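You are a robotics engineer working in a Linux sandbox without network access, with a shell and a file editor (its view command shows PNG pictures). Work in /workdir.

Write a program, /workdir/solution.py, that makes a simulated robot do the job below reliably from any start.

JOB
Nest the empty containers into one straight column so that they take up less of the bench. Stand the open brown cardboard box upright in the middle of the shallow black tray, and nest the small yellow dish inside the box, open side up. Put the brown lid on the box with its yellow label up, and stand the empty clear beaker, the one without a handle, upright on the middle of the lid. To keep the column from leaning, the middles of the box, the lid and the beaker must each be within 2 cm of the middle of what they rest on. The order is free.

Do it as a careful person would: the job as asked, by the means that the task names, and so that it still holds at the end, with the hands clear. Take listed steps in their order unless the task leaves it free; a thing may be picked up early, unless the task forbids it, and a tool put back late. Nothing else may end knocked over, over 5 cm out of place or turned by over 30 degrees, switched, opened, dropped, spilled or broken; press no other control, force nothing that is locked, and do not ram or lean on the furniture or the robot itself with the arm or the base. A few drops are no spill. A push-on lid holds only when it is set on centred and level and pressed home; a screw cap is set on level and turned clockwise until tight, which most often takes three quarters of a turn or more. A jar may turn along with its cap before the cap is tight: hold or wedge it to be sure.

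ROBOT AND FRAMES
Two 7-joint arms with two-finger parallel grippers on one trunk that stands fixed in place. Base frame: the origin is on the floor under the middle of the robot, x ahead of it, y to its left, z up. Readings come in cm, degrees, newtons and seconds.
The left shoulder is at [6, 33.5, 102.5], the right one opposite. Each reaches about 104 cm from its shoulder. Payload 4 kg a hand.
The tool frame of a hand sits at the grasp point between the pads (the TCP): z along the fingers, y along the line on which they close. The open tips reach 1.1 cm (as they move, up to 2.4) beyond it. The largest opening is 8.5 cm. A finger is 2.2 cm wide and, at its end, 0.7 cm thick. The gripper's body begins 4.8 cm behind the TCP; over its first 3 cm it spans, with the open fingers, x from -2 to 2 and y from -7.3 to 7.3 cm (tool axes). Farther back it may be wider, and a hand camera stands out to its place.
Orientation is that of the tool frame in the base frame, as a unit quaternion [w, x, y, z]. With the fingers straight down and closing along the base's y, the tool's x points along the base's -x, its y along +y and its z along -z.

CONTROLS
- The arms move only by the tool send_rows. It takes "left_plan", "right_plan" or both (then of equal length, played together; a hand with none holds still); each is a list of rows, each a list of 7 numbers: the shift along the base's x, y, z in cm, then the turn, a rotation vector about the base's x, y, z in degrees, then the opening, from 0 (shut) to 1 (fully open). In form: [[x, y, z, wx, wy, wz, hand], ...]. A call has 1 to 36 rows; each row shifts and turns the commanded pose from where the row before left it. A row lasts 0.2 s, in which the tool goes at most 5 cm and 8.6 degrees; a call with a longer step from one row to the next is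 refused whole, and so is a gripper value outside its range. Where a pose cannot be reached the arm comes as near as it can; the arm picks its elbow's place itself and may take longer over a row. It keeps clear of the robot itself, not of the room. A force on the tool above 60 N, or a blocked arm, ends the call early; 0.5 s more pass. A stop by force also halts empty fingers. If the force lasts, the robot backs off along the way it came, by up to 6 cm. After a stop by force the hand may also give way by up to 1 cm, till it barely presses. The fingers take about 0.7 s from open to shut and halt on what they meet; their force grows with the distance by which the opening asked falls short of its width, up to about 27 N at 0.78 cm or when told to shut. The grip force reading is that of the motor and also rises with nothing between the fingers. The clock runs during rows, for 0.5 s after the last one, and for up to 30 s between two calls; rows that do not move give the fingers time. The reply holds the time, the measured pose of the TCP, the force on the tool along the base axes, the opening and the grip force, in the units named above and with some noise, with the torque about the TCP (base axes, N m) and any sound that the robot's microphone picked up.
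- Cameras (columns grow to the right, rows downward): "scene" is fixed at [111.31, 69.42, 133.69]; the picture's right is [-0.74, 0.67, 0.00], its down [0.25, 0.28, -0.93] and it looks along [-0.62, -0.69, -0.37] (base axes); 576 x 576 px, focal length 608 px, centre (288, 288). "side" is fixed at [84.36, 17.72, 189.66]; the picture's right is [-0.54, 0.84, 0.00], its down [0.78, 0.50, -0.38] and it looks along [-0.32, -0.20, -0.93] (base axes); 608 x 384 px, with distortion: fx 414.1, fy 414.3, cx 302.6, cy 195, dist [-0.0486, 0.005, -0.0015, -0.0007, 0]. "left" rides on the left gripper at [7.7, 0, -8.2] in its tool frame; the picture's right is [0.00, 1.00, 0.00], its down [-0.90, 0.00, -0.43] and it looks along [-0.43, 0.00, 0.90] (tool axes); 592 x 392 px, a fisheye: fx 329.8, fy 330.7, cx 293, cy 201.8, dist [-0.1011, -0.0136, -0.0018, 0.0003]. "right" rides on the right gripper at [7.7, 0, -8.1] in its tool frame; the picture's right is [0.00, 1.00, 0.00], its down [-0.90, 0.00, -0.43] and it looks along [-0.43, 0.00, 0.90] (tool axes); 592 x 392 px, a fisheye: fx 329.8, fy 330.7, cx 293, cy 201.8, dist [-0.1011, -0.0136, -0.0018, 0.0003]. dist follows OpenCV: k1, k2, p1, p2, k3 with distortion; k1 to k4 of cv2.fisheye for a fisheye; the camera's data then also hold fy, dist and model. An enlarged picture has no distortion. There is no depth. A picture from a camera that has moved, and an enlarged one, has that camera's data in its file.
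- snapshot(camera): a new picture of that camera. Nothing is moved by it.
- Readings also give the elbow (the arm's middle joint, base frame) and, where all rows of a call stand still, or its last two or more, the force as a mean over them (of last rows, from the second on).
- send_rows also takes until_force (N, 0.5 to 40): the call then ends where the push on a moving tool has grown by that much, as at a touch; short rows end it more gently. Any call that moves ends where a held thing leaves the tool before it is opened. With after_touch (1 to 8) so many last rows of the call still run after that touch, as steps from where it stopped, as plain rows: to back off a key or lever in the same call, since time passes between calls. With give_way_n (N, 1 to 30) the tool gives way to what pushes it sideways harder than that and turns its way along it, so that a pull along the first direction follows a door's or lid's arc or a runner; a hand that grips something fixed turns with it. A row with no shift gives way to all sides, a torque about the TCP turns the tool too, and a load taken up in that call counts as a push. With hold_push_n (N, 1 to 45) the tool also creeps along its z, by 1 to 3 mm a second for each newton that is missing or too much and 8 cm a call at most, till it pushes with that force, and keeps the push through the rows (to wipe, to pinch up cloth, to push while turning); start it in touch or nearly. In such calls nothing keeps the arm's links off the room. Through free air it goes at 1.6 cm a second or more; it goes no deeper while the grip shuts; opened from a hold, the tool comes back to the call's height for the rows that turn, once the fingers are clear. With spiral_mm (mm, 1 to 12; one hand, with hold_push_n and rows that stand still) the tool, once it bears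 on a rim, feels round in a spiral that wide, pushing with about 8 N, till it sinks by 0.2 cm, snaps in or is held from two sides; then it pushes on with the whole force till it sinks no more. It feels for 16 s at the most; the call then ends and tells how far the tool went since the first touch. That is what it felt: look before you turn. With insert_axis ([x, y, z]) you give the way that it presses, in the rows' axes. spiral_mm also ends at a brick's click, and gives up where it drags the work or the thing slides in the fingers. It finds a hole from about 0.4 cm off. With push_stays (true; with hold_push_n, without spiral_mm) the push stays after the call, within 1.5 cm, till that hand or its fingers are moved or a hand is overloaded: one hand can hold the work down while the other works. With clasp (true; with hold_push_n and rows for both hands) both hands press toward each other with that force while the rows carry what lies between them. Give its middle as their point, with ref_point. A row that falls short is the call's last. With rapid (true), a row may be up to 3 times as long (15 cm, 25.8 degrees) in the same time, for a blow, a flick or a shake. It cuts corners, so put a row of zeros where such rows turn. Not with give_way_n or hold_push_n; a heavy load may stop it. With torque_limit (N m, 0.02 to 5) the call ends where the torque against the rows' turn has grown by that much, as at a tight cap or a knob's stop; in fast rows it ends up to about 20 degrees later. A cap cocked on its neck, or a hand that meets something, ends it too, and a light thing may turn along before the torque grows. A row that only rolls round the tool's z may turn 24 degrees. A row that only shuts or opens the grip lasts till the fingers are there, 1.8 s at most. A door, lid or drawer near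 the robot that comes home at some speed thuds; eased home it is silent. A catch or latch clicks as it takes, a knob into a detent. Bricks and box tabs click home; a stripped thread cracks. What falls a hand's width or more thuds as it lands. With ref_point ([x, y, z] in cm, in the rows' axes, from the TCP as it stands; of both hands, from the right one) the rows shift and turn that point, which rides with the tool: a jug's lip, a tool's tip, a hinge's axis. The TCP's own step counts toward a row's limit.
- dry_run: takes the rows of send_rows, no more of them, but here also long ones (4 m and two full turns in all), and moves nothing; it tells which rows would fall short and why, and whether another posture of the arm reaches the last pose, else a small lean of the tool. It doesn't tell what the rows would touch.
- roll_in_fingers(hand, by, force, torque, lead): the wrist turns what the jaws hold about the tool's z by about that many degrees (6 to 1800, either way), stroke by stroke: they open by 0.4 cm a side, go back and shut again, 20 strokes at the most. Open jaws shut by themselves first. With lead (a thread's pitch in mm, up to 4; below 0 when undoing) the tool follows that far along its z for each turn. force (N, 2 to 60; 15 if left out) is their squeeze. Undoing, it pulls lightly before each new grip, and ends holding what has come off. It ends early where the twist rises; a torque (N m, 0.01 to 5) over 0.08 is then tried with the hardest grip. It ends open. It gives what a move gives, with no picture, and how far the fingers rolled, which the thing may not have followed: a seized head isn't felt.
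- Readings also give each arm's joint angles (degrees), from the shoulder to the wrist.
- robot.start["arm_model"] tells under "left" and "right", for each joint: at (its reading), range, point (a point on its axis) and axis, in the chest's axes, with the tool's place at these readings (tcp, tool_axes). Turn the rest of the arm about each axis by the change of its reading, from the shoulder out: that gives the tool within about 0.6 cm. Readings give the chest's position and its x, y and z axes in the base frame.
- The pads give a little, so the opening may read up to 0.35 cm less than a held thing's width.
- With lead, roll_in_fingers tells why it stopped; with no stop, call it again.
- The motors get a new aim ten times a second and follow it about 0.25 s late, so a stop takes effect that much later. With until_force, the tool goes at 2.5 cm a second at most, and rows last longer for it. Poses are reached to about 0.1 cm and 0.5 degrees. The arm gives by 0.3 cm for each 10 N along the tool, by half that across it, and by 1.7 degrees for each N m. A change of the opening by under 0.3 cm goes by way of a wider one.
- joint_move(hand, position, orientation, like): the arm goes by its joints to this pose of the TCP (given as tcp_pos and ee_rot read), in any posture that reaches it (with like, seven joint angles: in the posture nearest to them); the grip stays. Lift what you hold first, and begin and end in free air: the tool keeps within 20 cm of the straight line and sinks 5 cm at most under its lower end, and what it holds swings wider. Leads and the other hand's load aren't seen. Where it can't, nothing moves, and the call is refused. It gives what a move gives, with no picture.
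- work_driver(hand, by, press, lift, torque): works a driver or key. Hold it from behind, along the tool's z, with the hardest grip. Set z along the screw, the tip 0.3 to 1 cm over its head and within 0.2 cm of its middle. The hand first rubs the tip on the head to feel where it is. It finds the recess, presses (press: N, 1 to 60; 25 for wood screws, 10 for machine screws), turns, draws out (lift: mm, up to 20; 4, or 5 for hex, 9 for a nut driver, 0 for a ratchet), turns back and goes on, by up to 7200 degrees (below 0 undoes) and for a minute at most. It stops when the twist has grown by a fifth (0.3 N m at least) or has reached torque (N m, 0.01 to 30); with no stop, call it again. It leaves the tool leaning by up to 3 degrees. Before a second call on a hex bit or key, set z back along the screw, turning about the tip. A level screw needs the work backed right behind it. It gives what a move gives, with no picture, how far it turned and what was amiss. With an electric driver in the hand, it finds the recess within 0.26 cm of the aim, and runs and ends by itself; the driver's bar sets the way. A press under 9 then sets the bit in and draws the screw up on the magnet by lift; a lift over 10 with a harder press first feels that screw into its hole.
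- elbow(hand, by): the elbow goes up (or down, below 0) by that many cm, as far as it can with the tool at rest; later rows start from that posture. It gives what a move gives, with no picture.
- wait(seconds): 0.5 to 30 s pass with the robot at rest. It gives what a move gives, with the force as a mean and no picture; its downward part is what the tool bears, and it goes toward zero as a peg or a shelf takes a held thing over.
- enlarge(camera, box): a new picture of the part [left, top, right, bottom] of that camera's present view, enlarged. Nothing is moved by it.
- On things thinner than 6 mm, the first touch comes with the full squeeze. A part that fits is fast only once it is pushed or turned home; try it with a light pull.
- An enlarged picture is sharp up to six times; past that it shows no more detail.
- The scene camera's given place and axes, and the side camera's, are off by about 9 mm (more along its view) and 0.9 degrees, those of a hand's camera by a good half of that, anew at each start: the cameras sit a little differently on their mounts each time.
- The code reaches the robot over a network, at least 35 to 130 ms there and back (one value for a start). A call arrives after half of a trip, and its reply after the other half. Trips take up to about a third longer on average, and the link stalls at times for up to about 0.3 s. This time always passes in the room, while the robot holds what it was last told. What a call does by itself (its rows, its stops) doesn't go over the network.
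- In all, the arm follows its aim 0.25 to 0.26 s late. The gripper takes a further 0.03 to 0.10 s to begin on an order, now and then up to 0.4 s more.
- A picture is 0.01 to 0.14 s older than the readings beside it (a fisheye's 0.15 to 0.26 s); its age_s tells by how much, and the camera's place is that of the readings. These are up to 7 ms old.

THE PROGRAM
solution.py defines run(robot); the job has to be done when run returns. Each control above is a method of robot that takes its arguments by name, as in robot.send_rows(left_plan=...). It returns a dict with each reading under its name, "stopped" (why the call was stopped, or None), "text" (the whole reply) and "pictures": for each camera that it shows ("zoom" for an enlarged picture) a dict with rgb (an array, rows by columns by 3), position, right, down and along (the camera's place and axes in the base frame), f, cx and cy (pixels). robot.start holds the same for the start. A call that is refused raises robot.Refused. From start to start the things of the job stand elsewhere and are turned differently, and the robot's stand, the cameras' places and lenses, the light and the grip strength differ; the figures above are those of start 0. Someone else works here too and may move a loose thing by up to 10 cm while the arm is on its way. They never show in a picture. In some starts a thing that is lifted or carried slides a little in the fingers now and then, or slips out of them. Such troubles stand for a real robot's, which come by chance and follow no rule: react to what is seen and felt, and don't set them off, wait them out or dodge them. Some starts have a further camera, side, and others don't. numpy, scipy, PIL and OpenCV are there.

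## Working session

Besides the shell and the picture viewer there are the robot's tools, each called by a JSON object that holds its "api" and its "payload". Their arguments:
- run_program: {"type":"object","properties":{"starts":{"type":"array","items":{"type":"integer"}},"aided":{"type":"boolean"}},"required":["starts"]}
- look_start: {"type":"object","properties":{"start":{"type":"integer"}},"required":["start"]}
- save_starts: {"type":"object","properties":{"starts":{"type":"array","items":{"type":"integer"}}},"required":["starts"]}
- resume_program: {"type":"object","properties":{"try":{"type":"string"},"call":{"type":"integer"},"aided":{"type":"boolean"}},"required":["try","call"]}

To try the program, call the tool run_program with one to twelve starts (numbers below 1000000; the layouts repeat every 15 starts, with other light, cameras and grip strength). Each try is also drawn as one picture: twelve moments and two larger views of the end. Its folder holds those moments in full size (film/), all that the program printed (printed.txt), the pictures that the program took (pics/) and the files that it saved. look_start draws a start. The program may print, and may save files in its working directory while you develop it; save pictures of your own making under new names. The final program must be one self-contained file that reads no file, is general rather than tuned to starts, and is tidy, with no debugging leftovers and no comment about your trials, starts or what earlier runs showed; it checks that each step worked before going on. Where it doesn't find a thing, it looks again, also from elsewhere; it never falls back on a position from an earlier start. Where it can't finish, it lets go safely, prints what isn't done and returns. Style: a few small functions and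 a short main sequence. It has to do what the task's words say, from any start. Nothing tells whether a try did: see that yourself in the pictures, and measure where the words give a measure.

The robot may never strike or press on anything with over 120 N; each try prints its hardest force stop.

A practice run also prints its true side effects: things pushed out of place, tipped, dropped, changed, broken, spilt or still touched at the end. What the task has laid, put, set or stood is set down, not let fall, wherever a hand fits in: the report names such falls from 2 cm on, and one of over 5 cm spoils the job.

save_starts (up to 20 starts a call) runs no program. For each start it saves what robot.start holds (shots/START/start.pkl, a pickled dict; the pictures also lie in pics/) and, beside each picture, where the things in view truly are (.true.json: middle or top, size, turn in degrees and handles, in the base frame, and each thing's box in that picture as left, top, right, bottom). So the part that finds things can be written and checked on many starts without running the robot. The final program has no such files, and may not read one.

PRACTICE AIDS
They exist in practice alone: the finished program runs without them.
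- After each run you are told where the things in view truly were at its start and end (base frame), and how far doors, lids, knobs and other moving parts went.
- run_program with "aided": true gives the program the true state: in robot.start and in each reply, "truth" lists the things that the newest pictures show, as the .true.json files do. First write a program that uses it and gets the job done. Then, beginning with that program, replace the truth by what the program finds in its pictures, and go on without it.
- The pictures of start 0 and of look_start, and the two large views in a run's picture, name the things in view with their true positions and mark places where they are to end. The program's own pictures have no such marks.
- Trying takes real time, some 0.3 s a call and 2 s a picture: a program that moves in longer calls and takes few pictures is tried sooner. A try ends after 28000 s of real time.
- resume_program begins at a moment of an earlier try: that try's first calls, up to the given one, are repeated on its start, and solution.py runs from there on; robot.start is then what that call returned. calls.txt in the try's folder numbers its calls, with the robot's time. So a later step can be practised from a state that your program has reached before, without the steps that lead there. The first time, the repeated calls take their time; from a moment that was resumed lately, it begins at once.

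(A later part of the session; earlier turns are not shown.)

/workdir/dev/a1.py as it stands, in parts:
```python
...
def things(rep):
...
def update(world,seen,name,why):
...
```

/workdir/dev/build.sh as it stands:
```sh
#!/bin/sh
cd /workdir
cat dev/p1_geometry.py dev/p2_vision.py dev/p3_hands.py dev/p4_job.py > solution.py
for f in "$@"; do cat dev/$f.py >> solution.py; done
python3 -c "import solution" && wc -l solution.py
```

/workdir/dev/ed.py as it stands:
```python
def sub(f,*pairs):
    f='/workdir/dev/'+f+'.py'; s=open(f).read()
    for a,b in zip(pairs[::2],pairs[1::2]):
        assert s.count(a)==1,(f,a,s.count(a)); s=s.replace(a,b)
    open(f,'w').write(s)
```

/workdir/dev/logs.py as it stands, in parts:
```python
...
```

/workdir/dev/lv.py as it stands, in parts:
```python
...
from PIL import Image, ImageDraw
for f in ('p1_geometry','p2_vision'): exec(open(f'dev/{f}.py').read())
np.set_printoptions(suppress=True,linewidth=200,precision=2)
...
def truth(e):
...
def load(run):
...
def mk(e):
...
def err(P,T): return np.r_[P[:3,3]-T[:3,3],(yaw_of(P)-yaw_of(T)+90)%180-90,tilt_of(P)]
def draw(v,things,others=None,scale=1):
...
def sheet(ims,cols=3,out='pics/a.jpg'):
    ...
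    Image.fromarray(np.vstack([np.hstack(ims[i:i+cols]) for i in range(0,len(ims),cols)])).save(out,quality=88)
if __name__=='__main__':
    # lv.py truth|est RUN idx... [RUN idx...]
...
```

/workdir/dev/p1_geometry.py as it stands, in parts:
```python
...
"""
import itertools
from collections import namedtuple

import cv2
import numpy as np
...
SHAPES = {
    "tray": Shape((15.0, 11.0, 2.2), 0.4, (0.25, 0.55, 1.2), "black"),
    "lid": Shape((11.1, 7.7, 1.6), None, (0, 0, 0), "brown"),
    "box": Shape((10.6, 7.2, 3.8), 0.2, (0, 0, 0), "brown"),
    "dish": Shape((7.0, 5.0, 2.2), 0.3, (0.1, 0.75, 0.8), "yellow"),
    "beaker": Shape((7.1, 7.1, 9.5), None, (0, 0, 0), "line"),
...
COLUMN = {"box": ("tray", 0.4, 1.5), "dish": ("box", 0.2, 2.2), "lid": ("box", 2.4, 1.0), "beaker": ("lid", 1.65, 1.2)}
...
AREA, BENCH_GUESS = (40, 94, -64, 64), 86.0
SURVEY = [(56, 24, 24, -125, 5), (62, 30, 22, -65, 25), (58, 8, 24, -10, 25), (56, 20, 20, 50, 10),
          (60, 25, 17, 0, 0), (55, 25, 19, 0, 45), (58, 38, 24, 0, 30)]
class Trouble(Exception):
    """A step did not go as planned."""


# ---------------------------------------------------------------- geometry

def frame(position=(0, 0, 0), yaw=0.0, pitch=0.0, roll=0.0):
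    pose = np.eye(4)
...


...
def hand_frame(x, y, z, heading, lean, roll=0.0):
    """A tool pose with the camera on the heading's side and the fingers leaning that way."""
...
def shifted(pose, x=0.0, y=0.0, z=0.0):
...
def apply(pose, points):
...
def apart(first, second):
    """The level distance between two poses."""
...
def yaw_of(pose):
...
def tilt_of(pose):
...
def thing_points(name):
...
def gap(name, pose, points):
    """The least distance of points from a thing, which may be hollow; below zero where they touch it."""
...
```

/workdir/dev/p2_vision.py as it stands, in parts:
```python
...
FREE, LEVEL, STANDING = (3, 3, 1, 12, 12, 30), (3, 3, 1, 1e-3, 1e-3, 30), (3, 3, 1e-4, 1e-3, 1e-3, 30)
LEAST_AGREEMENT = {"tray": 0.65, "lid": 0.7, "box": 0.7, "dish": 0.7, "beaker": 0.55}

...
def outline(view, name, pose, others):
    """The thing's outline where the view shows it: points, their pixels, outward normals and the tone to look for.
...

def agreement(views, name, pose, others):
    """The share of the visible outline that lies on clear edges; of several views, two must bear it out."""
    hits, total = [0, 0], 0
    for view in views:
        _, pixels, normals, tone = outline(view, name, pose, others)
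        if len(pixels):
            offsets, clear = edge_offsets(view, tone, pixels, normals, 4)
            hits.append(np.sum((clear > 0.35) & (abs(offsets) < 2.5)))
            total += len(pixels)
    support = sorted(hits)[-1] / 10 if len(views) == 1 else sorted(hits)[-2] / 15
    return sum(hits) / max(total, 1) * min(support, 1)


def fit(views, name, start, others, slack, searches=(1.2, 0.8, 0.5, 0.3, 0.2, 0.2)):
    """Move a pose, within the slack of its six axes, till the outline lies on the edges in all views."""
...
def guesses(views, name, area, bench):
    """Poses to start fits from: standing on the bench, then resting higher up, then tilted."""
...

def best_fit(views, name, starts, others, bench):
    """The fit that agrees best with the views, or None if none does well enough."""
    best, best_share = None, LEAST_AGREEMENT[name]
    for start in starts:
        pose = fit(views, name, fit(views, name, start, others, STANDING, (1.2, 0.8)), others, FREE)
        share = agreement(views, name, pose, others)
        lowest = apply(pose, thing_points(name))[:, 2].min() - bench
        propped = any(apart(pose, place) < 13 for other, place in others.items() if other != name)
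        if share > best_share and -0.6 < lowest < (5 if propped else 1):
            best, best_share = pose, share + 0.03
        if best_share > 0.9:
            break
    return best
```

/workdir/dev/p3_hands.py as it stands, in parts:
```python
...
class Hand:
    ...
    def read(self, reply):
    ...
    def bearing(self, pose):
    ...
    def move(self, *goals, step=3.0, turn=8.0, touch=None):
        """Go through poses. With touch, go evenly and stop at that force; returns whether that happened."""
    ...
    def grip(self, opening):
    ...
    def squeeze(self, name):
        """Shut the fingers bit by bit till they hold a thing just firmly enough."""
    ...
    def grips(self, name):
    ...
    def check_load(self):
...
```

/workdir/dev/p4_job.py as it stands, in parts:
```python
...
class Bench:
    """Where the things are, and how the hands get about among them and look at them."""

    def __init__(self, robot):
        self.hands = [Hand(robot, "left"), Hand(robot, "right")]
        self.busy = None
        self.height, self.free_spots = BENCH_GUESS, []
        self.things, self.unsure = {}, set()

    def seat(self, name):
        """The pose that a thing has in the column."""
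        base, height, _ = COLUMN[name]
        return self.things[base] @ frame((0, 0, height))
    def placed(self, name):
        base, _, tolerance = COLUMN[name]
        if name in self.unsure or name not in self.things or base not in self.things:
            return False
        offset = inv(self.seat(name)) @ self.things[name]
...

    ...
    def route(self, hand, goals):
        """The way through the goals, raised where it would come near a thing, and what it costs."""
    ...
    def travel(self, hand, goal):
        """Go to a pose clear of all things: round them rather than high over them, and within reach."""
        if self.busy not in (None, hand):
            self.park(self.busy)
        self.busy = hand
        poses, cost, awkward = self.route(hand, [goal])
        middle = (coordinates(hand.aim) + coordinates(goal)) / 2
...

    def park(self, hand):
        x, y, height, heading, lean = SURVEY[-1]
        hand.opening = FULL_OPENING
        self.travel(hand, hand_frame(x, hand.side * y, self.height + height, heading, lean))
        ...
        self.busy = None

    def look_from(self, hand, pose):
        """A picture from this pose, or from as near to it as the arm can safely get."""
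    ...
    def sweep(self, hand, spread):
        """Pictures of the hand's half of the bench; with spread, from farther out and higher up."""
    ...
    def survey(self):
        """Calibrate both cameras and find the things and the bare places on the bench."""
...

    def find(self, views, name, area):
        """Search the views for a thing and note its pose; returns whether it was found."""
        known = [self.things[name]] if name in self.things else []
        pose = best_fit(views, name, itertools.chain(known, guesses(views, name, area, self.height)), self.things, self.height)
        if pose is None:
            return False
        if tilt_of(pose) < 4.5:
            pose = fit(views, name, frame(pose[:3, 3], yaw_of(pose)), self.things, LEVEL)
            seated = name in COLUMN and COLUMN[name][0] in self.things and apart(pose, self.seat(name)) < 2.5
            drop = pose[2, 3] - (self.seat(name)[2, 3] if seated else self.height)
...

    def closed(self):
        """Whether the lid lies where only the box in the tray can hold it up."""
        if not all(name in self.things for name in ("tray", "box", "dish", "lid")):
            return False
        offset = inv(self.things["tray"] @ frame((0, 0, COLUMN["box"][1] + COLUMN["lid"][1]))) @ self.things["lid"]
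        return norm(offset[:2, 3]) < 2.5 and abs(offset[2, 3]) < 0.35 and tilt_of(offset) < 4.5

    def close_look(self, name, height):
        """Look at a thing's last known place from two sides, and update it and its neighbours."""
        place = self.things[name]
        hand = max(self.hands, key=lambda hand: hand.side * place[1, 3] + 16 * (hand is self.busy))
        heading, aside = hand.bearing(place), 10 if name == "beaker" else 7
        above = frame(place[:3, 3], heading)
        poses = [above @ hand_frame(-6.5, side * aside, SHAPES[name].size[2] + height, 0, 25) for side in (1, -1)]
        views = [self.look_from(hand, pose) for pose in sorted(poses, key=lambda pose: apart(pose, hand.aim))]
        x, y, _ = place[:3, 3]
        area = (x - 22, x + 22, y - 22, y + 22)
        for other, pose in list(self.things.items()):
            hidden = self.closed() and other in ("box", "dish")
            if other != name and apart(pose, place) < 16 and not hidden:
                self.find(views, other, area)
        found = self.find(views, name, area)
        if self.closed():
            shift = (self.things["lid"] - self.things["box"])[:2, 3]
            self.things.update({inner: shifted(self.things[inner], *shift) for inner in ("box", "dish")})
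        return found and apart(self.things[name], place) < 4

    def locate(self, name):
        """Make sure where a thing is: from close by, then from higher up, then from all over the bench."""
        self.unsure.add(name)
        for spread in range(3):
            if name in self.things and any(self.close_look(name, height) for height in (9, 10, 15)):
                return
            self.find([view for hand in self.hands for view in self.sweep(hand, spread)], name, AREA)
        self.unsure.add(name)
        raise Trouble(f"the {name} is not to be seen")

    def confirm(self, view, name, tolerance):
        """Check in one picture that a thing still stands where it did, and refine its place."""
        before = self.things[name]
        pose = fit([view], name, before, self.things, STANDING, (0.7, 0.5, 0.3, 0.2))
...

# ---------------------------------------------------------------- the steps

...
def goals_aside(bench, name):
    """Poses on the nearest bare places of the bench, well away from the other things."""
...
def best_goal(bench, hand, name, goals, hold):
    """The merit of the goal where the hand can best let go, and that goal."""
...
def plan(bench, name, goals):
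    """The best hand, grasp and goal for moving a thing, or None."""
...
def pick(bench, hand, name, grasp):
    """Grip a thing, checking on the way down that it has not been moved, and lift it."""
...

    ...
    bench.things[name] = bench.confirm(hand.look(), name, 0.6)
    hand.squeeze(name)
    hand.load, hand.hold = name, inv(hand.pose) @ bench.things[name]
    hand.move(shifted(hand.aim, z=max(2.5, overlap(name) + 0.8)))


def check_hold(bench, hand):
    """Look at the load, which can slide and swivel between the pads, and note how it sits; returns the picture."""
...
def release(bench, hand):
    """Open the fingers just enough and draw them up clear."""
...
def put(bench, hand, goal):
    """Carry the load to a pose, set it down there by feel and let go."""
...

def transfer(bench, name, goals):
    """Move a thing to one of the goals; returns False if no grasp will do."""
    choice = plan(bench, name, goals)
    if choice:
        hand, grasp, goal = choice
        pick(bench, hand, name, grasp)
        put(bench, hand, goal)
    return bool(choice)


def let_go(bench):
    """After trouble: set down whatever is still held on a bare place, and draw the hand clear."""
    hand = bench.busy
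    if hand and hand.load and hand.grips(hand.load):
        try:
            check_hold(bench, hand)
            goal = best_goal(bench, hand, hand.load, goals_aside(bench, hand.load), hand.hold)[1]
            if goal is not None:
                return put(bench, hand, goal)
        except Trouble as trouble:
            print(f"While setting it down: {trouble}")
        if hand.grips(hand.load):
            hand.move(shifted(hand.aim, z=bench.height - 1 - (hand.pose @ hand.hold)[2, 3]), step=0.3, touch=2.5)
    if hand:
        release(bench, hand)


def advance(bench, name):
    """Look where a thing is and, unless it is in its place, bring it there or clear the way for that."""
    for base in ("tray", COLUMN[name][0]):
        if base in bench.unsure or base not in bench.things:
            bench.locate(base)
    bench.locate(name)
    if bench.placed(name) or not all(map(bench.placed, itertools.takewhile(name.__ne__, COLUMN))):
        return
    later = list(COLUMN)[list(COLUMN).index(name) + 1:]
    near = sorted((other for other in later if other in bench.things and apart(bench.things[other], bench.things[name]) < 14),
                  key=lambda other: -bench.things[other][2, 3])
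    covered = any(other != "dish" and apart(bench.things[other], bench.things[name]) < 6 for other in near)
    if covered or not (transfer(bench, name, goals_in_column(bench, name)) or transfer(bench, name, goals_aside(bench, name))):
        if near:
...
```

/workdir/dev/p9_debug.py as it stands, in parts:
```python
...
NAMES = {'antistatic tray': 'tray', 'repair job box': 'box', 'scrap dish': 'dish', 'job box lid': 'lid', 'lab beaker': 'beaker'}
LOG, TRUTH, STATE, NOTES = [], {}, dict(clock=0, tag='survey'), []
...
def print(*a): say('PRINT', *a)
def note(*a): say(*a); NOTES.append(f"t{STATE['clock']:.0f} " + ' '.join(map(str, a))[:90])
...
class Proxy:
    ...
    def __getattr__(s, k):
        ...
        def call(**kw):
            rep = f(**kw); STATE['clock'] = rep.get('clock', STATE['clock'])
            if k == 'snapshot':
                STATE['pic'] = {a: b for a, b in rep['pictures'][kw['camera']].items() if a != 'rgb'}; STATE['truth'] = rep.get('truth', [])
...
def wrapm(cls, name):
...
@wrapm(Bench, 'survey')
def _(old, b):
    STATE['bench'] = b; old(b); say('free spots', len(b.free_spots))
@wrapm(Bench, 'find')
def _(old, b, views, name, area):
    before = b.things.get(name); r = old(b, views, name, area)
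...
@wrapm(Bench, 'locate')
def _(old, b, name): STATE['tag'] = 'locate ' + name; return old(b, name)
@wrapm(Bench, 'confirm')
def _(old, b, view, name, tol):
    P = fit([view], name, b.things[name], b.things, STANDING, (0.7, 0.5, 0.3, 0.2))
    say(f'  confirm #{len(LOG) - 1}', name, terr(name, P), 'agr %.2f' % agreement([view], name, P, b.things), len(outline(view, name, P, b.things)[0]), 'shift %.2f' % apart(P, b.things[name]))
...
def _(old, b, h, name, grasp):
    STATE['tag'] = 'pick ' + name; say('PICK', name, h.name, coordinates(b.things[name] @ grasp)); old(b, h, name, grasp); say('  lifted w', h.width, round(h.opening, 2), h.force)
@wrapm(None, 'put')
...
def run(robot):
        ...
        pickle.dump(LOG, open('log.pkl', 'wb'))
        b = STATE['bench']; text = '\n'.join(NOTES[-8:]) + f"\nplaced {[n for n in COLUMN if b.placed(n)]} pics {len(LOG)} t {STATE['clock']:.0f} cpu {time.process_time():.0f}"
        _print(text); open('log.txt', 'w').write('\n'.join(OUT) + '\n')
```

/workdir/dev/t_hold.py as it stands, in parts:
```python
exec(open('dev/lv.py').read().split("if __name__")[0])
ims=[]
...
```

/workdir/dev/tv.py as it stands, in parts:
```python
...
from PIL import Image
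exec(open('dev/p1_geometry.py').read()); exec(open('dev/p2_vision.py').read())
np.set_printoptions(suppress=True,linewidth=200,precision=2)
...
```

```bash
cd /workdir && python3 - <<'E'
exec(open('dev/ed.py').read())
s=open('dev/p2_vision.py').read()
s=s[:s.index('def best_fit')]+'''def could_rest(name, pose, others, bench):
    """Whether a thing could lie so: level on the bench, or propped on another thing."""
    points = apply(pose, thing_points(name))
    lowest = points[:, 2].min() - bench
    propped = any(gap(other, place, points) < 1 for other, place in others.items() if other != name)
    return -0.6 < lowest < 5 if propped else abs(lowest) < 0.8 and tilt_of(pose) < 9


def best_fit(views, name, starts, others, bench, to_beat):
    """The fit that agrees best with the views, set level if that does as well; None if none beats the given share."""
    best = None
    for start in starts:
        pose = fit(views, name, fit(views, name, start, others, STANDING, (1.2, 0.8)), others, FREE)
        share = agreement(views, name, pose, others)
        if share > to_beat and could_rest(name, pose, others, bench):
            best, to_beat = pose, share + 0.03
        if best is not None and to_beat > 0.9:
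            break
    if best is None or tilt_of(best) > 10:
        return best
    level = fit(views, name, frame(best[:3, 3], yaw_of(best)), others, LEVEL)
    loss = agreement(views, name, best, others, 1.3) - agreement(views, name, level, others, 1.3)
    return level if loss < 0.08 or tilt_of(best) < 4 else best
'''
open('dev/p2_vision.py','w').write(s)
sub('p2_vision','def agreement(views, name, pose, others):','def agreement(views, name, pose, others, tolerance=2.5):','(abs(offsets) < 2.5)','(abs(offsets) < tolerance)')
sub('p4_job','''        pose = best_fit(views, name, itertools.chain(known, guesses(views, name, area, self.height)), self.things, self.height)
        if pose is None:
            return False
        if tilt_of(pose) < 4.5:
            pose = fit(views, name, frame(pose[:3, 3], yaw_of(pose)), self.things, LEVEL)
''','''        glimpses = [agreement([view], name, pose, self.things) for pose in known for view in views]
        pose = best_fit(views, name, itertools.chain(known, guesses(views, name, area, self.height)), self.things, self.height,
                        max(LEAST_AGREEMENT[name], max(glimpses, default=0) - trust))
        if pose is None:
            return False
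        if tilt_of(pose) < 1:
''','def find(self, views, name, area):','def find(self, views, name, area, trust=1):')
E
cat > dev/t_find.py <<'E'
exec(open('dev/lv.py').read().split("if __name__")[0])
for f in ('p3_hands','p4_job'): exec(open(f'dev/{f}.py').read())
def bench_at(e):
    b=Bench.__new__(Bench); b.things=dict(e['things']); b.unsure=set(); b.height=e['bench']; return b
if __name__=='__main__':
  L=load(sys.argv[1]); i=int(sys.argv[2]); V=[mk(L[i-1]),mk(L[i])]; b=bench_at(L[i]); T={**truth(L[i-1]),**truth(L[i])}
  for n in sys.argv[3:]:
    x,y=b.things[n][:2,3]; print('glimpse',[agreement([v],n,b.things[n],b.things) for v in V]); r=b.find(V,n,(x-22,x+22,y-22,y+22))
    print(n,r,err(b.things[n],T[n]) if n in T else b.things[n][:3,3],agreement(V,n,b.things[n],b.things))
  sheet([draw(v,b.things,None,1.4) for v in V],2)
E
python3 dev/t_find.py runs/019_start14 22 dish; python3 dev/t_find.py runs/019_start13 22 beaker
```

```text
glimpse [np.float64(1.0), np.float64(0.725)]
dish True [ 0.07 -0.09  0.01  0.62  0.  ] 0.85
glimpse [np.float64(0.9565217391304348), np.float64(0.04000000000000001)]
beaker False [1.81 6.77 0.08 2.   0.  ] 0.11005291005291004
```

View /workdir/pics/a.jpg

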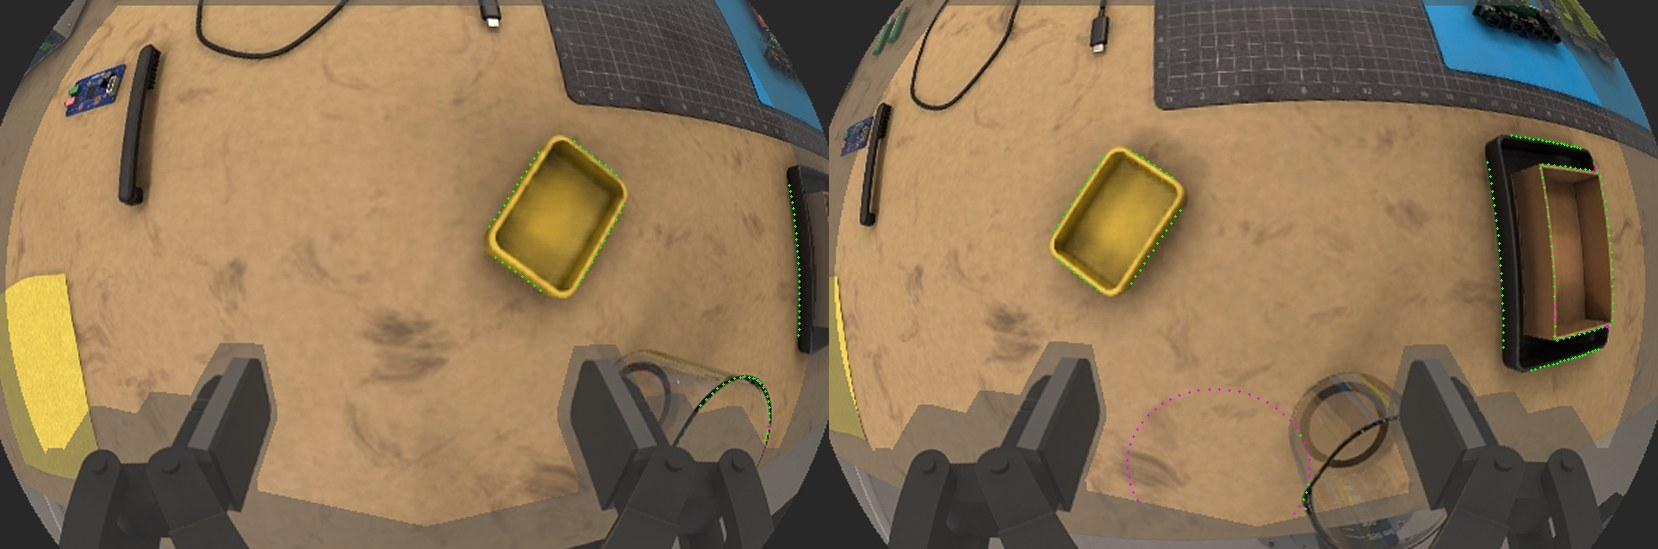

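```bash
cd /workdir && python3 - <<'E'
exec(open('dev/ed.py').read())
sub('p1_geometry','import itertools\nfrom collections import namedtuple\n','import itertools\nfrom collections import namedtuple\nfrom contextlib import suppress\n',
'''    """A step did not go as planned."""
''','''    """A step did not go as planned."""


class Stuck(Exception):
    """There is no way to go on."""
''')
sub('p2_vision','def best_fit(views, name, starts, others, bench, to_beat):','def best_fit(views, name, starts, others, bench):',
'None if none beats the given share."""\n    best = None\n','None if none does well enough."""\n    best, to_beat = None, LEAST_AGREEMENT[name]\n',
'if best is not None and to_beat > 0.9:','if to_beat > 0.9:','"lid": 0.7, "box"','"lid": 0.65, "box"')
sub('p4_job','''        glimpses = [agreement([view], name, pose, self.things) for pose in known for view in views]
        pose = best_fit(views, name, itertools.chain(known, guesses(views, name, area, self.height)), self.things, self.height,
                        max(LEAST_AGREEMENT[name], max(glimpses, default=0) - trust))
''','''        pose = best_fit(views, name, itertools.chain(known, guesses(views, name, area, self.height)), self.things, self.height)
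''','def find(self, views, name, area, trust=1):','def find(self, views, name, area):',
'''    """Where the things are, and how the hands get about among them and look at them."""''',
'''    """Where the things are, and how the hands get about among them and look at them.

    unsure names the things whose place is in doubt, fresh those seen from close by since the last grip.
    """''',
'self.things, self.unsure = {}, set()','self.things, self.unsure, self.fresh = {}, set(SHAPES), set()',
'if name in self.unsure or name not in self.things or base not in self.things:','if name in self.unsure or base not in self.things:')
s=open('dev/p4_job.py').read()
a=s.index('    def closed(self):'); b=s.index('# ---------------------------------------------------------------- the steps')
s=s[:a]+'''    def closed(self):
        """Whether the lid lies where only the box in the tray can hold it up."""
        if len(self.things) < len(SHAPES):
            return False
        offset = inv(self.things["tray"] @ frame((0, 0, COLUMN["box"][1] + COLUMN["lid"][1]))) @ self.things["lid"]
        return norm(offset[:2, 3]) < 2.5 and abs(offset[2, 3]) < 0.35 and tilt_of(offset) < 4.5

    def cover(self, name):
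        """The topmost thing that lies over this one and keeps it from being seen and gripped, or None."""
        pose = self.things.get(name)
        for other in ("beaker", "lid") if pose is not None and name != "tray" else ():
            if other in self.things and apart(self.things[other], pose) < 6 and self.things[other][2, 3] > pose[2, 3] + 0.5:
                return other
        return None

    def close_look(self, name, height):
        """Look at a thing's last known place from two sides, update what lies there and check on the rest."""
        place = self.things[name]
        hand = max(self.hands, key=lambda hand: hand.side * place[1, 3] + 16 * (hand is self.busy))
        above, aside = frame(place[:3, 3], hand.bearing(place)), 10 if name == "beaker" else 7
        poses = [above @ hand_frame(-6.5, side * aside, SHAPES[name].size[2] + height, 0, 25) for side in (1, -1)]
        views = [self.look_from(hand, pose) for pose in sorted(poses, key=lambda pose: apart(pose, hand.aim))]
        area = np.repeat(place[:2, 3], 2) + (-22, 22, -22, 22)
        for other, pose in list(self.things.items()):
            if other == name or other in ("box", "dish") and self.cover(other):
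                continue
            if apart(pose, place) < 6:
                self.find(views, other, area)
            elif other not in self.fresh and len(outline(views[-1], other, pose, self.things)[0]) > 20:
                with suppress(Trouble):
                    self.confirm(views[-1], other, 1.0)
        found = self.find(views, name, area)
        if "lid" not in self.unsure and self.closed():
            shift = (self.things["lid"] - self.things["box"])[:2, 3]
            self.things.update({inner: shifted(self.things[inner], *shift) for inner in ("box", "dish")})
            self.unsure -= {"box", "dish"}
        return found and apart(self.things[name], place) < 4

    def locate(self, name):
        """Make sure where a thing is: from close by, then from higher up, then from all over the bench."""
        self.unsure.add(name)
        for spread in range(3):
            if name in self.things and any(self.close_look(name, height) for height in (9, 10, 15)):
                return self.fresh.add(name)
            self.find([view for hand in self.hands for view in self.sweep(hand, spread)], name, AREA)
        self.unsure.add(name)
        raise Stuck(f"the {name} is not to be seen")

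    def confirm(self, view, name, tolerance):
        """Check in one picture that a thing still stands where it did; returns its refined pose."""
        before = self.things[name]
        pose = fit([view], name, before, self.things, STANDING, (0.7, 0.5, 0.3, 0.2))
        shift = norm(apply(pose, thing_points(name)) - apply(before, thing_points(name)), axis=1).max()
        if shift > tolerance or agreement([view], name, pose, self.things) < 0.45:
            self.unsure.add(name)
            raise Trouble(f"the {name} is not where it was")
        return pose


'''+s[b:]
a=s.index('def transfer')
s=s[:a]+'''def transfer(bench, name, goals):
    """Move a thing to one of the goals; returns False if no grasp will do."""
    choice = plan(bench, name, goals)
    if choice:
        hand, grasp, goal = choice
        pick(bench, hand, name, grasp)
        put(bench, hand, goal)
    return bool(choice)


def let_go(bench):
    """After trouble: set down what is still held, on a bare place if possible, and draw the hand clear."""
    hand = bench.busy
    if hand is None:
        return
    if hand.load:
        bench.unsure |= {name for name, pose in bench.things.items() if apart(pose, hand.pose) < 12}
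    with suppress(Trouble):
        if hand.load:
            check_hold(bench, hand)
            goal = best_goal(bench, hand, hand.load, goals_aside(bench, hand.load), hand.hold)[1]
            if goal is not None:
                return put(bench, hand, goal)
    with suppress(Trouble):
        if hand.load and hand.grips(hand.load):
            hand.move(shifted(hand.aim, z=bench.height - 1 - (hand.pose @ hand.hold)[2, 3]), step=0.3, touch=2.5)
    with suppress(Trouble):
        release(bench, hand)


def advance(bench):
    """Take one step: look at what is in doubt, or move the lowest missing thing or what is in its way."""
    for name in (*reversed(COLUMN), "tray"):
        if name in bench.unsure and not bench.cover(name):
            return bench.locate(name)
    wanted = next(name for name in COLUMN if not bench.placed(name))
    later = [other for other in list(COLUMN)[list(COLUMN).index(wanted) + 1:]
             if apart(bench.things[other], bench.things[wanted]) < 14]
    choices = [(wanted, goals_in_column), (wanted, goals_aside), *((other, goals_aside) for other in later)]
    for name, goals in [(bench.cover(wanted), goals_aside)] if bench.cover(wanted) else choices:
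        if name not in bench.fresh:
            return bench.locate(name)
        if transfer(bench, name, goals(bench, name)):
            return
    raise Stuck(f"there is no way to grip the {wanted}")


def run(robot):
    bench = Bench(robot)
    try:
        bench.survey()
        for _ in range(70):
            if all(map(bench.placed, COLUMN)):
                break
            try:
                advance(bench)
            except Trouble as trouble:
                print(f"Trying again: {trouble}")
                let_go(bench)
    except (Trouble, Stuck, robot.Refused) as trouble:
        print(f"Giving up: {trouble}")
        let_go(bench)
    with suppress(Trouble, robot.Refused):
        bench.park()
    missing = [f"the {name} is not known to be in its place" for name in COLUMN if not bench.placed(name)]
    print("Not done: " + "; ".join(missing) if missing else "The column stands.")
'''
open('dev/p4_job.py','w').write(s)
sub('p4_job','''        if self.busy not in (None, hand):
            self.park(self.busy)
''','''        if self.busy is not hand:
            self.park()
''','''    def park(self, hand):
        x, y, height, heading, lean = SURVEY[-1]
''','''    def park(self):
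        """Take the hand that is at work out of the way."""
        hand, (x, y, height, heading, lean) = self.busy, SURVEY[-1]
        if hand is None:
            return
''','''    hand.squeeze(name)
''','''    bench.fresh.clear()
    hand.squeeze(name)
''')
sub('p9_debug','''def _(old, b, name):
    if len(LOG) > 110: raise KeyboardInterrupt
    try: return old(b, name)
    except Trouble as e: note(name + ':', e); raise''','''def _(old, b):
    if len(LOG) > 130: raise KeyboardInterrupt
    try: return old(b)
    except (Trouble, Stuck) as e: note(e); raise''',
'''def _(old, b, name): STATE['tag'] = 'locate ' + name; return old(b, name)''','''def _(old, b, name): STATE['tag'] = 'locate ' + name; STATE['seq'] = STATE.get('seq', '') + name[:2] + ' '; return old(b, name)''',
'''    STATE['tag'] = 'pick ' + name;''','''    STATE['seq'] = STATE.get('seq', '') + name[:2].upper() + ' '; STATE['tag'] = 'pick ' + name;''',
'''pics {len(LOG)}''','''{STATE.get('seq')} pics {len(LOG)}''')
E
dev/build.sh p9_debug; tail -3 runs/018_start2/calls.txt
```

```text
1121 solution.py
249 425.8 s wait
250 425.9 s snapshot
251 427.4 s send_rows
```

```bash
cd /workdir && dev/build.sh
```

```text
1024 solution.py
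```

{"api": "run_program", "payload": {"starts": [23,25,26,21]}}

```text
start 23: the program ran to its end; ended at 279 s after 163 calls; force stops 0; side effects: none; picture: runs/020_start23/film.png
truly, at the start (base frame, cm): repair job box middle [58.5, -18.4, 87.9], turned 0.0 degrees; antistatic tray top [62.0, -5.0, 86.3], turned 0.0 degrees; scrap dish middle [55.6, 13.1, 87.1], turned 52.0 degrees; repair job box top [58.5, -18.4, 86.2], turned 0.0 degrees; job box lid middle [62.0, -40.0, 86.8], turned 0.0 degrees; lab beaker middle [69.9, 37.9, 90.7], turned 14.0 degrees; antistatic tray middle [62.0, -5.0, 87.1], turned 0.0 degrees; job label middle [62.0, -40.0, 87.6], turned 0.0 degrees; supply lead plug middle [78.8, 25.0, 86.3], turned -90.0 degrees; four-port controller board middle [82.6, -7.4, 88.2], turned -90.0 degrees
truly, at the end (base frame, cm): repair job box middle [62.0, -4.9, 88.3], turned 0.0 degrees; antistatic tray top [62.0, -5.0, 86.3], turned 0.0 degrees; scrap dish middle [61.3, -5.1, 87.7], turned 0.0 degrees; repair job box top [62.0, -4.9, 86.6], turned 0.0 degrees; job box lid middle [61.9, -4.9, 89.6], turned 0.0 degrees; lab beaker middle [61.8, -5.0, 95.2], turned -6.0 degrees; antistatic brush middle [74.0, 47.0, 86.8], turned 0.0 degrees; fine screwdriver middle [72.1, -52.6, 86.5], turned 92.0 degrees; fine screwdriver middle [73.8, -53.0, 86.5], turned 90.0 degrees; cleaning cloth middle [56.9, 61.8, 86.1]; fine screwdriver middle [75.5, -53.4, 86.5], turned 88.0 degrees; supply lead plug middle [78.8, 25.0, 86.3], turned -90.0 degrees; blue audio board middle [78.5, 53.2, 86.5], turned -98.0 degrees; solder reel middle [79.2, -55.5, 87.3], turned -90.0 degrees; green test board middle [83.5, -48.5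, 86.5], turned -86.0 degrees; supply lead middle [86.7, 34.9, 86.3]
truly, parts that move: disc hub turns from 0 (shut) to 360 (open) degrees: -0 at the start, -0 to -0 on the way, -0 at the end; fan push switch slides from 0 (shut) to 3 (open) mm: -0 at the start, -0 to -0 on the way, -0 at the end; reset lever turns from 0 (shut) to 22 (open) degrees: -0 at the start, -0 to -0 on the way, -0 at the end; lens sled slides from 0 (shut) to 11 (open) mm: 0 at the start, 0 to 0 on the way, 0 at the end; fan rotor turns from 0 (shut) to 360 (open) degrees: 0 at the start, 0 to 0 on the way, 0 at the end; ultrasonic bath power switch turns from -12 (shut) to 12 (open) degrees: -12 at the start, -12 to -12 on the way, -12 at the end; voltage dial turns from 0 (shut) to 240 (open) degrees: 0 at the start, 0 to 0 on the way, 0 at the end; output button slides from 0 (shut) to 2 (open) mm: -0 at the start, -0 to -0 on the way, -0 at the end
The column stands.

start 25: the program ran to its end; ended at 275 s after 165 calls; force stops 0; side effects: none; picture: runs/020_start25/film.png
truly, at the start (base frame, cm): repair job box middle [61.2, -12.2, 87.9], turned 0.0 degrees; antistatic tray top [62.0, 0.0, 86.3], turned 0.0 degrees; scrap dish middle [65.8, 21.2, 87.1], turned -75.0 degrees; repair job box top [61.2, -12.2, 86.2], turned 0.0 degrees; job box lid middle [62.0, -35.0, 86.8], turned 0.0 degrees; lab beaker middle [68.7, 44.9, 90.7], turned 163.0 degrees; job label middle [62.0, -35.0, 87.6], turned 0.0 degrees; antistatic tray middle [62.0, 0.0, 87.1], turned 0.0 degrees
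truly, at the end (base frame, cm): repair job box middle [61.9, 0.0, 88.3], turned 0.0 degrees; antistatic tray top [62.0, 0.0, 86.3], turned 0.0 degrees; scrap dish middle [61.0, 0.0, 87.7], turned -180.0 degrees; repair job box top [61.9, 0.0, 86.6], turned 0.0 degrees; job box lid middle [61.9, 0.0, 89.6], turned 0.0 degrees; lab beaker middle [62.1, -0.1, 95.2], turned 161.0 degrees; fine screwdriver middle [72.1, -47.6, 86.5], turned 92.0 degrees; fine screwdriver middle [73.8, -48.0, 86.5], turned 90.0 degrees; antistatic brush middle [74.0, 52.0, 86.8], turned 0.0 degrees; fine screwdriver middle [75.5, -48.4, 86.5], turned 88.0 degrees; supply lead plug middle [78.8, 30.0, 86.3], turned -90.0 degrees; solder reel middle [79.2, -50.5, 87.3], turned -90.0 degrees; green test board middle [83.5, -43.5, 86.5], turned -86.0 degrees; supply lead middle [86.7, 39.9, 86.3]; blue audio board middle [78.5, 58.2, 86.5], turned -98.0 degrees; cleaning cloth middle [56.9, 66.8, 86.1]
truly, parts that move: disc hub turns from 0 (shut) to 360 (open) degrees: -0 at the start, -0 to -0 on the way, -0 at the end; fan push switch slides from 0 (shut) to 3 (open) mm: -0 at the start, -0 to -0 on the way, -0 at the end; reset lever turns from 0 (shut) to 22 (open) degrees: -0 at the start, -0 to -0 on the way, -0 at the end; fan rotor turns from 0 (shut) to 360 (open) degrees: 0 at the start, 0 to 0 on the way, 0 at the end; ultrasonic bath power switch turns from -12 (shut) to 12 (open) degrees: -12 at the start, -12 to -12 on the way, -12 at the end
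The column stands.

start 26: the program ran to its end; ended at 288 s after 168 calls; force stops 0; side effects: none; picture: runs/020_start26/film.png
truly, at the start (base frame, cm): repair job box middle [71.0, -24.3, 87.9], turned 0.0 degrees; antistatic tray top [67.0, 0.0, 86.3], turned 0.0 degrees; scrap dish middle [56.1, 31.4, 87.1], turned -172.0 degrees; repair job box top [71.0, -24.3, 86.2], turned 0.0 degrees; job box lid middle [67.0, -35.0, 86.8], turned 0.0 degrees; lab beaker middle [59.3, 43.4, 90.7], turned -21.0 degrees; job label middle [67.0, -35.0, 87.6], turned 0.0 degrees; antistatic tray middle [67.0, 0.0, 87.1], turned 0.0 degrees
truly, at the end (base frame, cm): repair job box middle [67.0, 0.0, 88.3], turned 0.0 degrees; antistatic tray top [67.0, 0.0, 86.3], turned 0.0 degrees; scrap dish middle [67.8, -0.1, 87.7], turned -1.0 degrees; repair job box top [67.0, 0.0, 86.6], turned 0.0 degrees; job box lid middle [67.0, 0.0, 89.6], turned 0.0 degrees; lab beaker middle [67.0, 0.1, 95.2], turned -17.0 degrees; fine screwdriver middle [77.1, -47.6, 86.5], turned 92.0 degrees; fine screwdriver middle [78.8, -48.0, 86.5], turned 90.0 degrees; antistatic brush middle [79.0, 52.0, 86.8], turned 0.0 degrees; fine screwdriver middle [80.5, -48.4, 86.5], turned 88.0 degrees; supply lead plug middle [83.8, 30.0, 86.3], turned -90.0 degrees; cleaning cloth middle [61.9, 66.8, 86.1]; solder reel middle [84.2, -50.5, 87.3], turned -90.0 degrees; green test board middle [88.5, -43.5, 86.5], turned -86.0 degrees; blue audio board middle [83.5, 58.2, 86.5], turned -98.0 degrees; supply lead middle [91.7, 39.9, 86.3]
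truly, parts that move: fan push switch slides from 0 (shut) to 3 (open) mm: -0 at the start, -0 to -0 on the way, -0 at the end; reset lever turns from 0 (shut) to 22 (open) degrees: -0 at the start, -0 to -0 on the way, -0 at the end; disc hub turns from 0 (shut) to 360 (open) degrees: -0 at the start, -0 to -0 on the way, -0 at the end; lens sled slides from 0 (shut) to 11 (open) mm: 0 at the start, 0 to 0 on the way, 0 at the end; fan rotor turns from 0 (shut) to 360 (open) degrees: 0 at the start, 0 to 0 on the way, 0 at the end
The column stands.

start 21: the program ran to its end; ended at 307 s after 190 calls; force stops 0; side effects: none; picture: runs/020_start21/film.png
truly, at the start (base frame, cm): repair job box middle [67.1, -19.2, 87.9], turned 0.0 degrees; antistatic tray top [72.0, -5.0, 86.3], turned 0.0 degrees; scrap dish middle [68.7, 22.6, 87.1], turned -95.0 degrees; repair job box top [67.1, -19.2, 86.2], turned 0.0 degrees; job box lid middle [72.0, -40.0, 86.8], turned 0.0 degrees; lab beaker middle [79.7, 38.6, 90.7], turned -114.0 degrees; job label middle [72.0, -40.0, 87.6], turned 0.0 degrees
truly, at the end (base frame, cm): repair job box middle [71.9, -5.1, 88.3], turned 0.0 degrees; antistatic tray top [72.0, -5.0, 86.3], turned 0.0 degrees; scrap dish middle [72.8, -5.1, 87.7], turned -180.0 degrees; repair job box top [71.9, -5.1, 86.6], turned 0.0 degrees; job box lid middle [71.9, -5.1, 89.6], turned 0.0 degrees; lab beaker middle [72.2, -5.0, 95.2], turned -159.0 degrees; cleaning cloth middle [66.9, 61.8, 86.1]; antistatic brush middle [84.0, 47.0, 86.8], turned 0.0 degrees; fine screwdriver middle [82.1, -52.6, 86.5], turned 92.0 degrees; fine screwdriver middle [83.8, -53.0, 86.5], turned 90.0 degrees; fine screwdriver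 middle [85.5, -53.4, 86.5], turned 88.0 degrees; job label middle [71.9, -5.1, 90.4], turned 0.0 degrees; supply lead plug middle [88.8, 25.0, 86.3], turned -90.0 degrees; blue audio board middle [88.5, 53.2, 86.5], turned -98.0 degrees; antistatic tray middle [72.0, -5.0, 87.1], turned 0.0 degrees; solder reel middle [89.2, -55.5, 87.3], turned -90.0 degrees
truly, parts that move: reset lever turns from 0 (shut) to 22 (open) degrees: -0 at the start, -0 to -0 on the way, -0 at the end; disc hub turns from 0 (shut) to 360 (open) degrees: -0 at the start, -0 to -0 on the way, -0 at the end; fan push switch slides from 0 (shut) to 3 (open) mm: -0 at the start, -0 to -0 on the way, -0 at the end; fan rotor turns from 0 (shut) to 360 (open) degrees: 0 at the start, 0 to 0 on the way, 0 at the end; bath lid turns from 0 (shut) to 105 (open) degrees: -0 at the start, -0 to -0 on the way, -0 at the end; ultrasonic bath power switch turns from -12 (shut) to 12 (open) degrees: -12 at the start, -12 to -12 on the way, -12 at the end; bath start button slides from 0 (shut) to 2 (open) mm: -0 at the start, -0 to -0 on the way, -0 at the end; voltage dial turns from 0 (shut) to 240 (open) degrees: 0 at the start, 0 to 0 on the way, 0 at the end
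Trying again: the dish slipped out of the fingers
The column stands.
```

View /workdir/runs/020_start21/film.png

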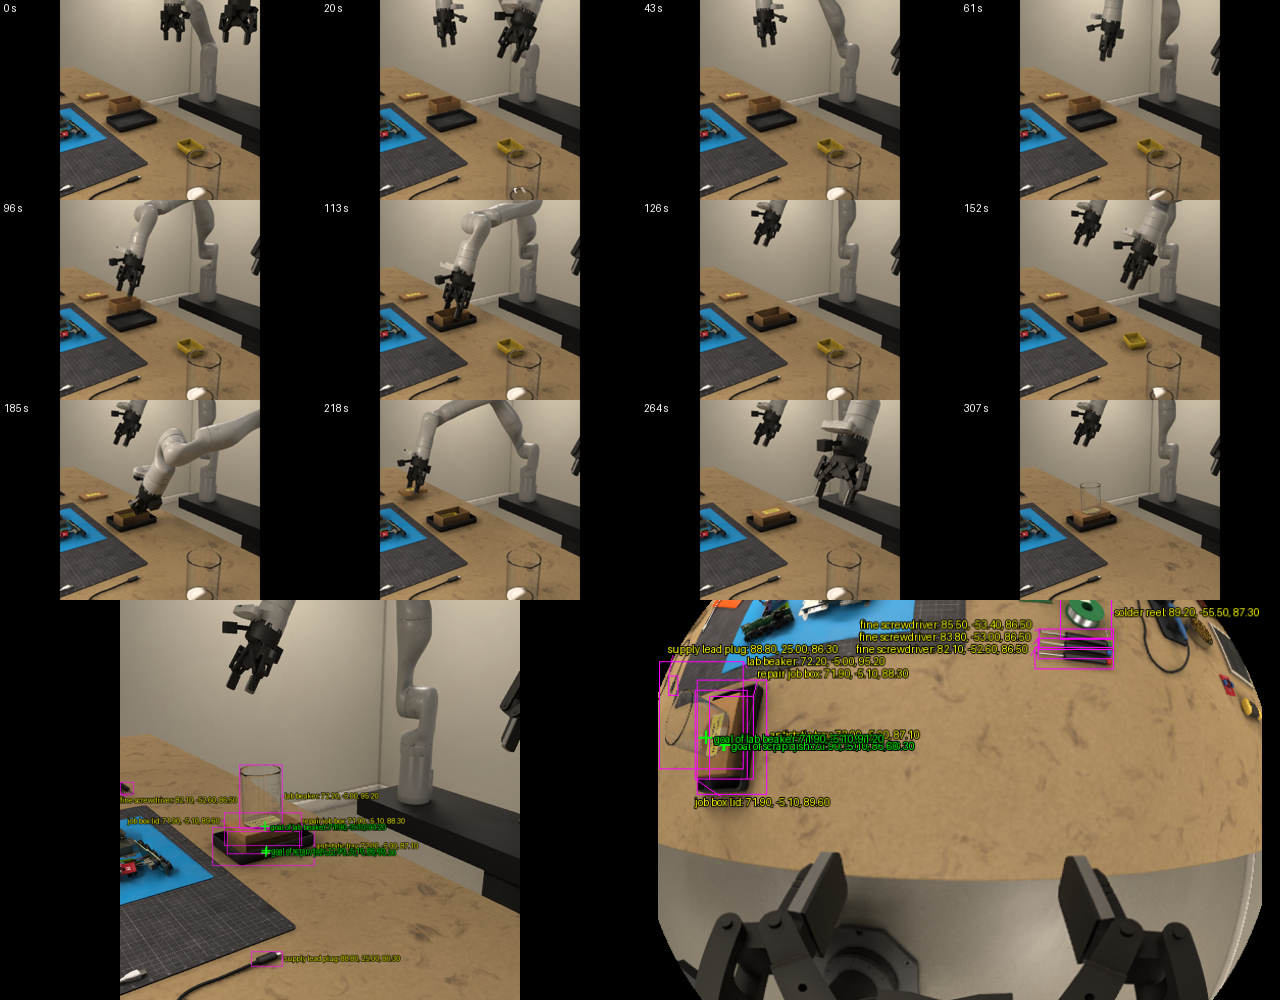

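```bash
cd /workdir && cp solution.py dev/good_020.py
```

```text
(no output)
```

```bash
cd /workdir && cat > dev/p9_drop.py <<'E'

DROPS = {}
@wrapm(Bench, 'travel')
def _(old, b, h, goal):
    if not DROPS:
        rng = np.random.default_rng(int(sum(b.hands[0].robot.start['left_joint angles']) * 100 + sum(b.hands[0].robot.start['pictures']['left']['rgb'].ravel()[::997].astype(int))))
        DROPS.update({n: rng.uniform(*r) for n, r in WHICH.items()}, done=0)
    if h.load in DROPS and apart(goal @ h.hold, b.things['tray']) < 4:
        d = DROPS.pop(h.load); poses = b.route(h, [goal])[0]
        k = next(k for k, p in enumerate(poses) if apart(p @ h.hold, goal @ h.hold) < d + 1)
        h.move(*poses[:k + 1], step=2.5); keep = h.opening
        note('DROP', h.load, ((h.pose @ h.hold) - b.things['tray'])[:3, 3].round(1))
        h.grip(min(8.5, h.width + 0.7)); h.grip(keep)
        t = {NAMES[t['name']]: t for t in h.robot.snapshot(camera='scene').get('truth', []) if 'centre' in t and t['name'] in NAMES}.get(h.load)
        LOG.append(dict(LOG[-1], tag='scene'))
        note('   lies', t and (np.round(np.array(t['centre']) - b.things['tray'][:3, 3], 1), t['tilt']))
        h.check_load()
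    return old(b, h, goal)
WHICH = {'box': (2, 9), 'dish': (2, 9), 'lid': (1, 9), 'beaker': (2, 9)}
E
python3 - <<'E'
exec(open('/workdir/dev/ed.py').read())
sub('p9_debug',"""            if k == 'snapshot':""","""            if k == 'snapshot' and kw['camera'] != 'scene':""","NOTES[-8:]","NOTES[-16:]")
E
dev/build.sh p9_debug p9_drop
```

```text
1140 solution.py
```

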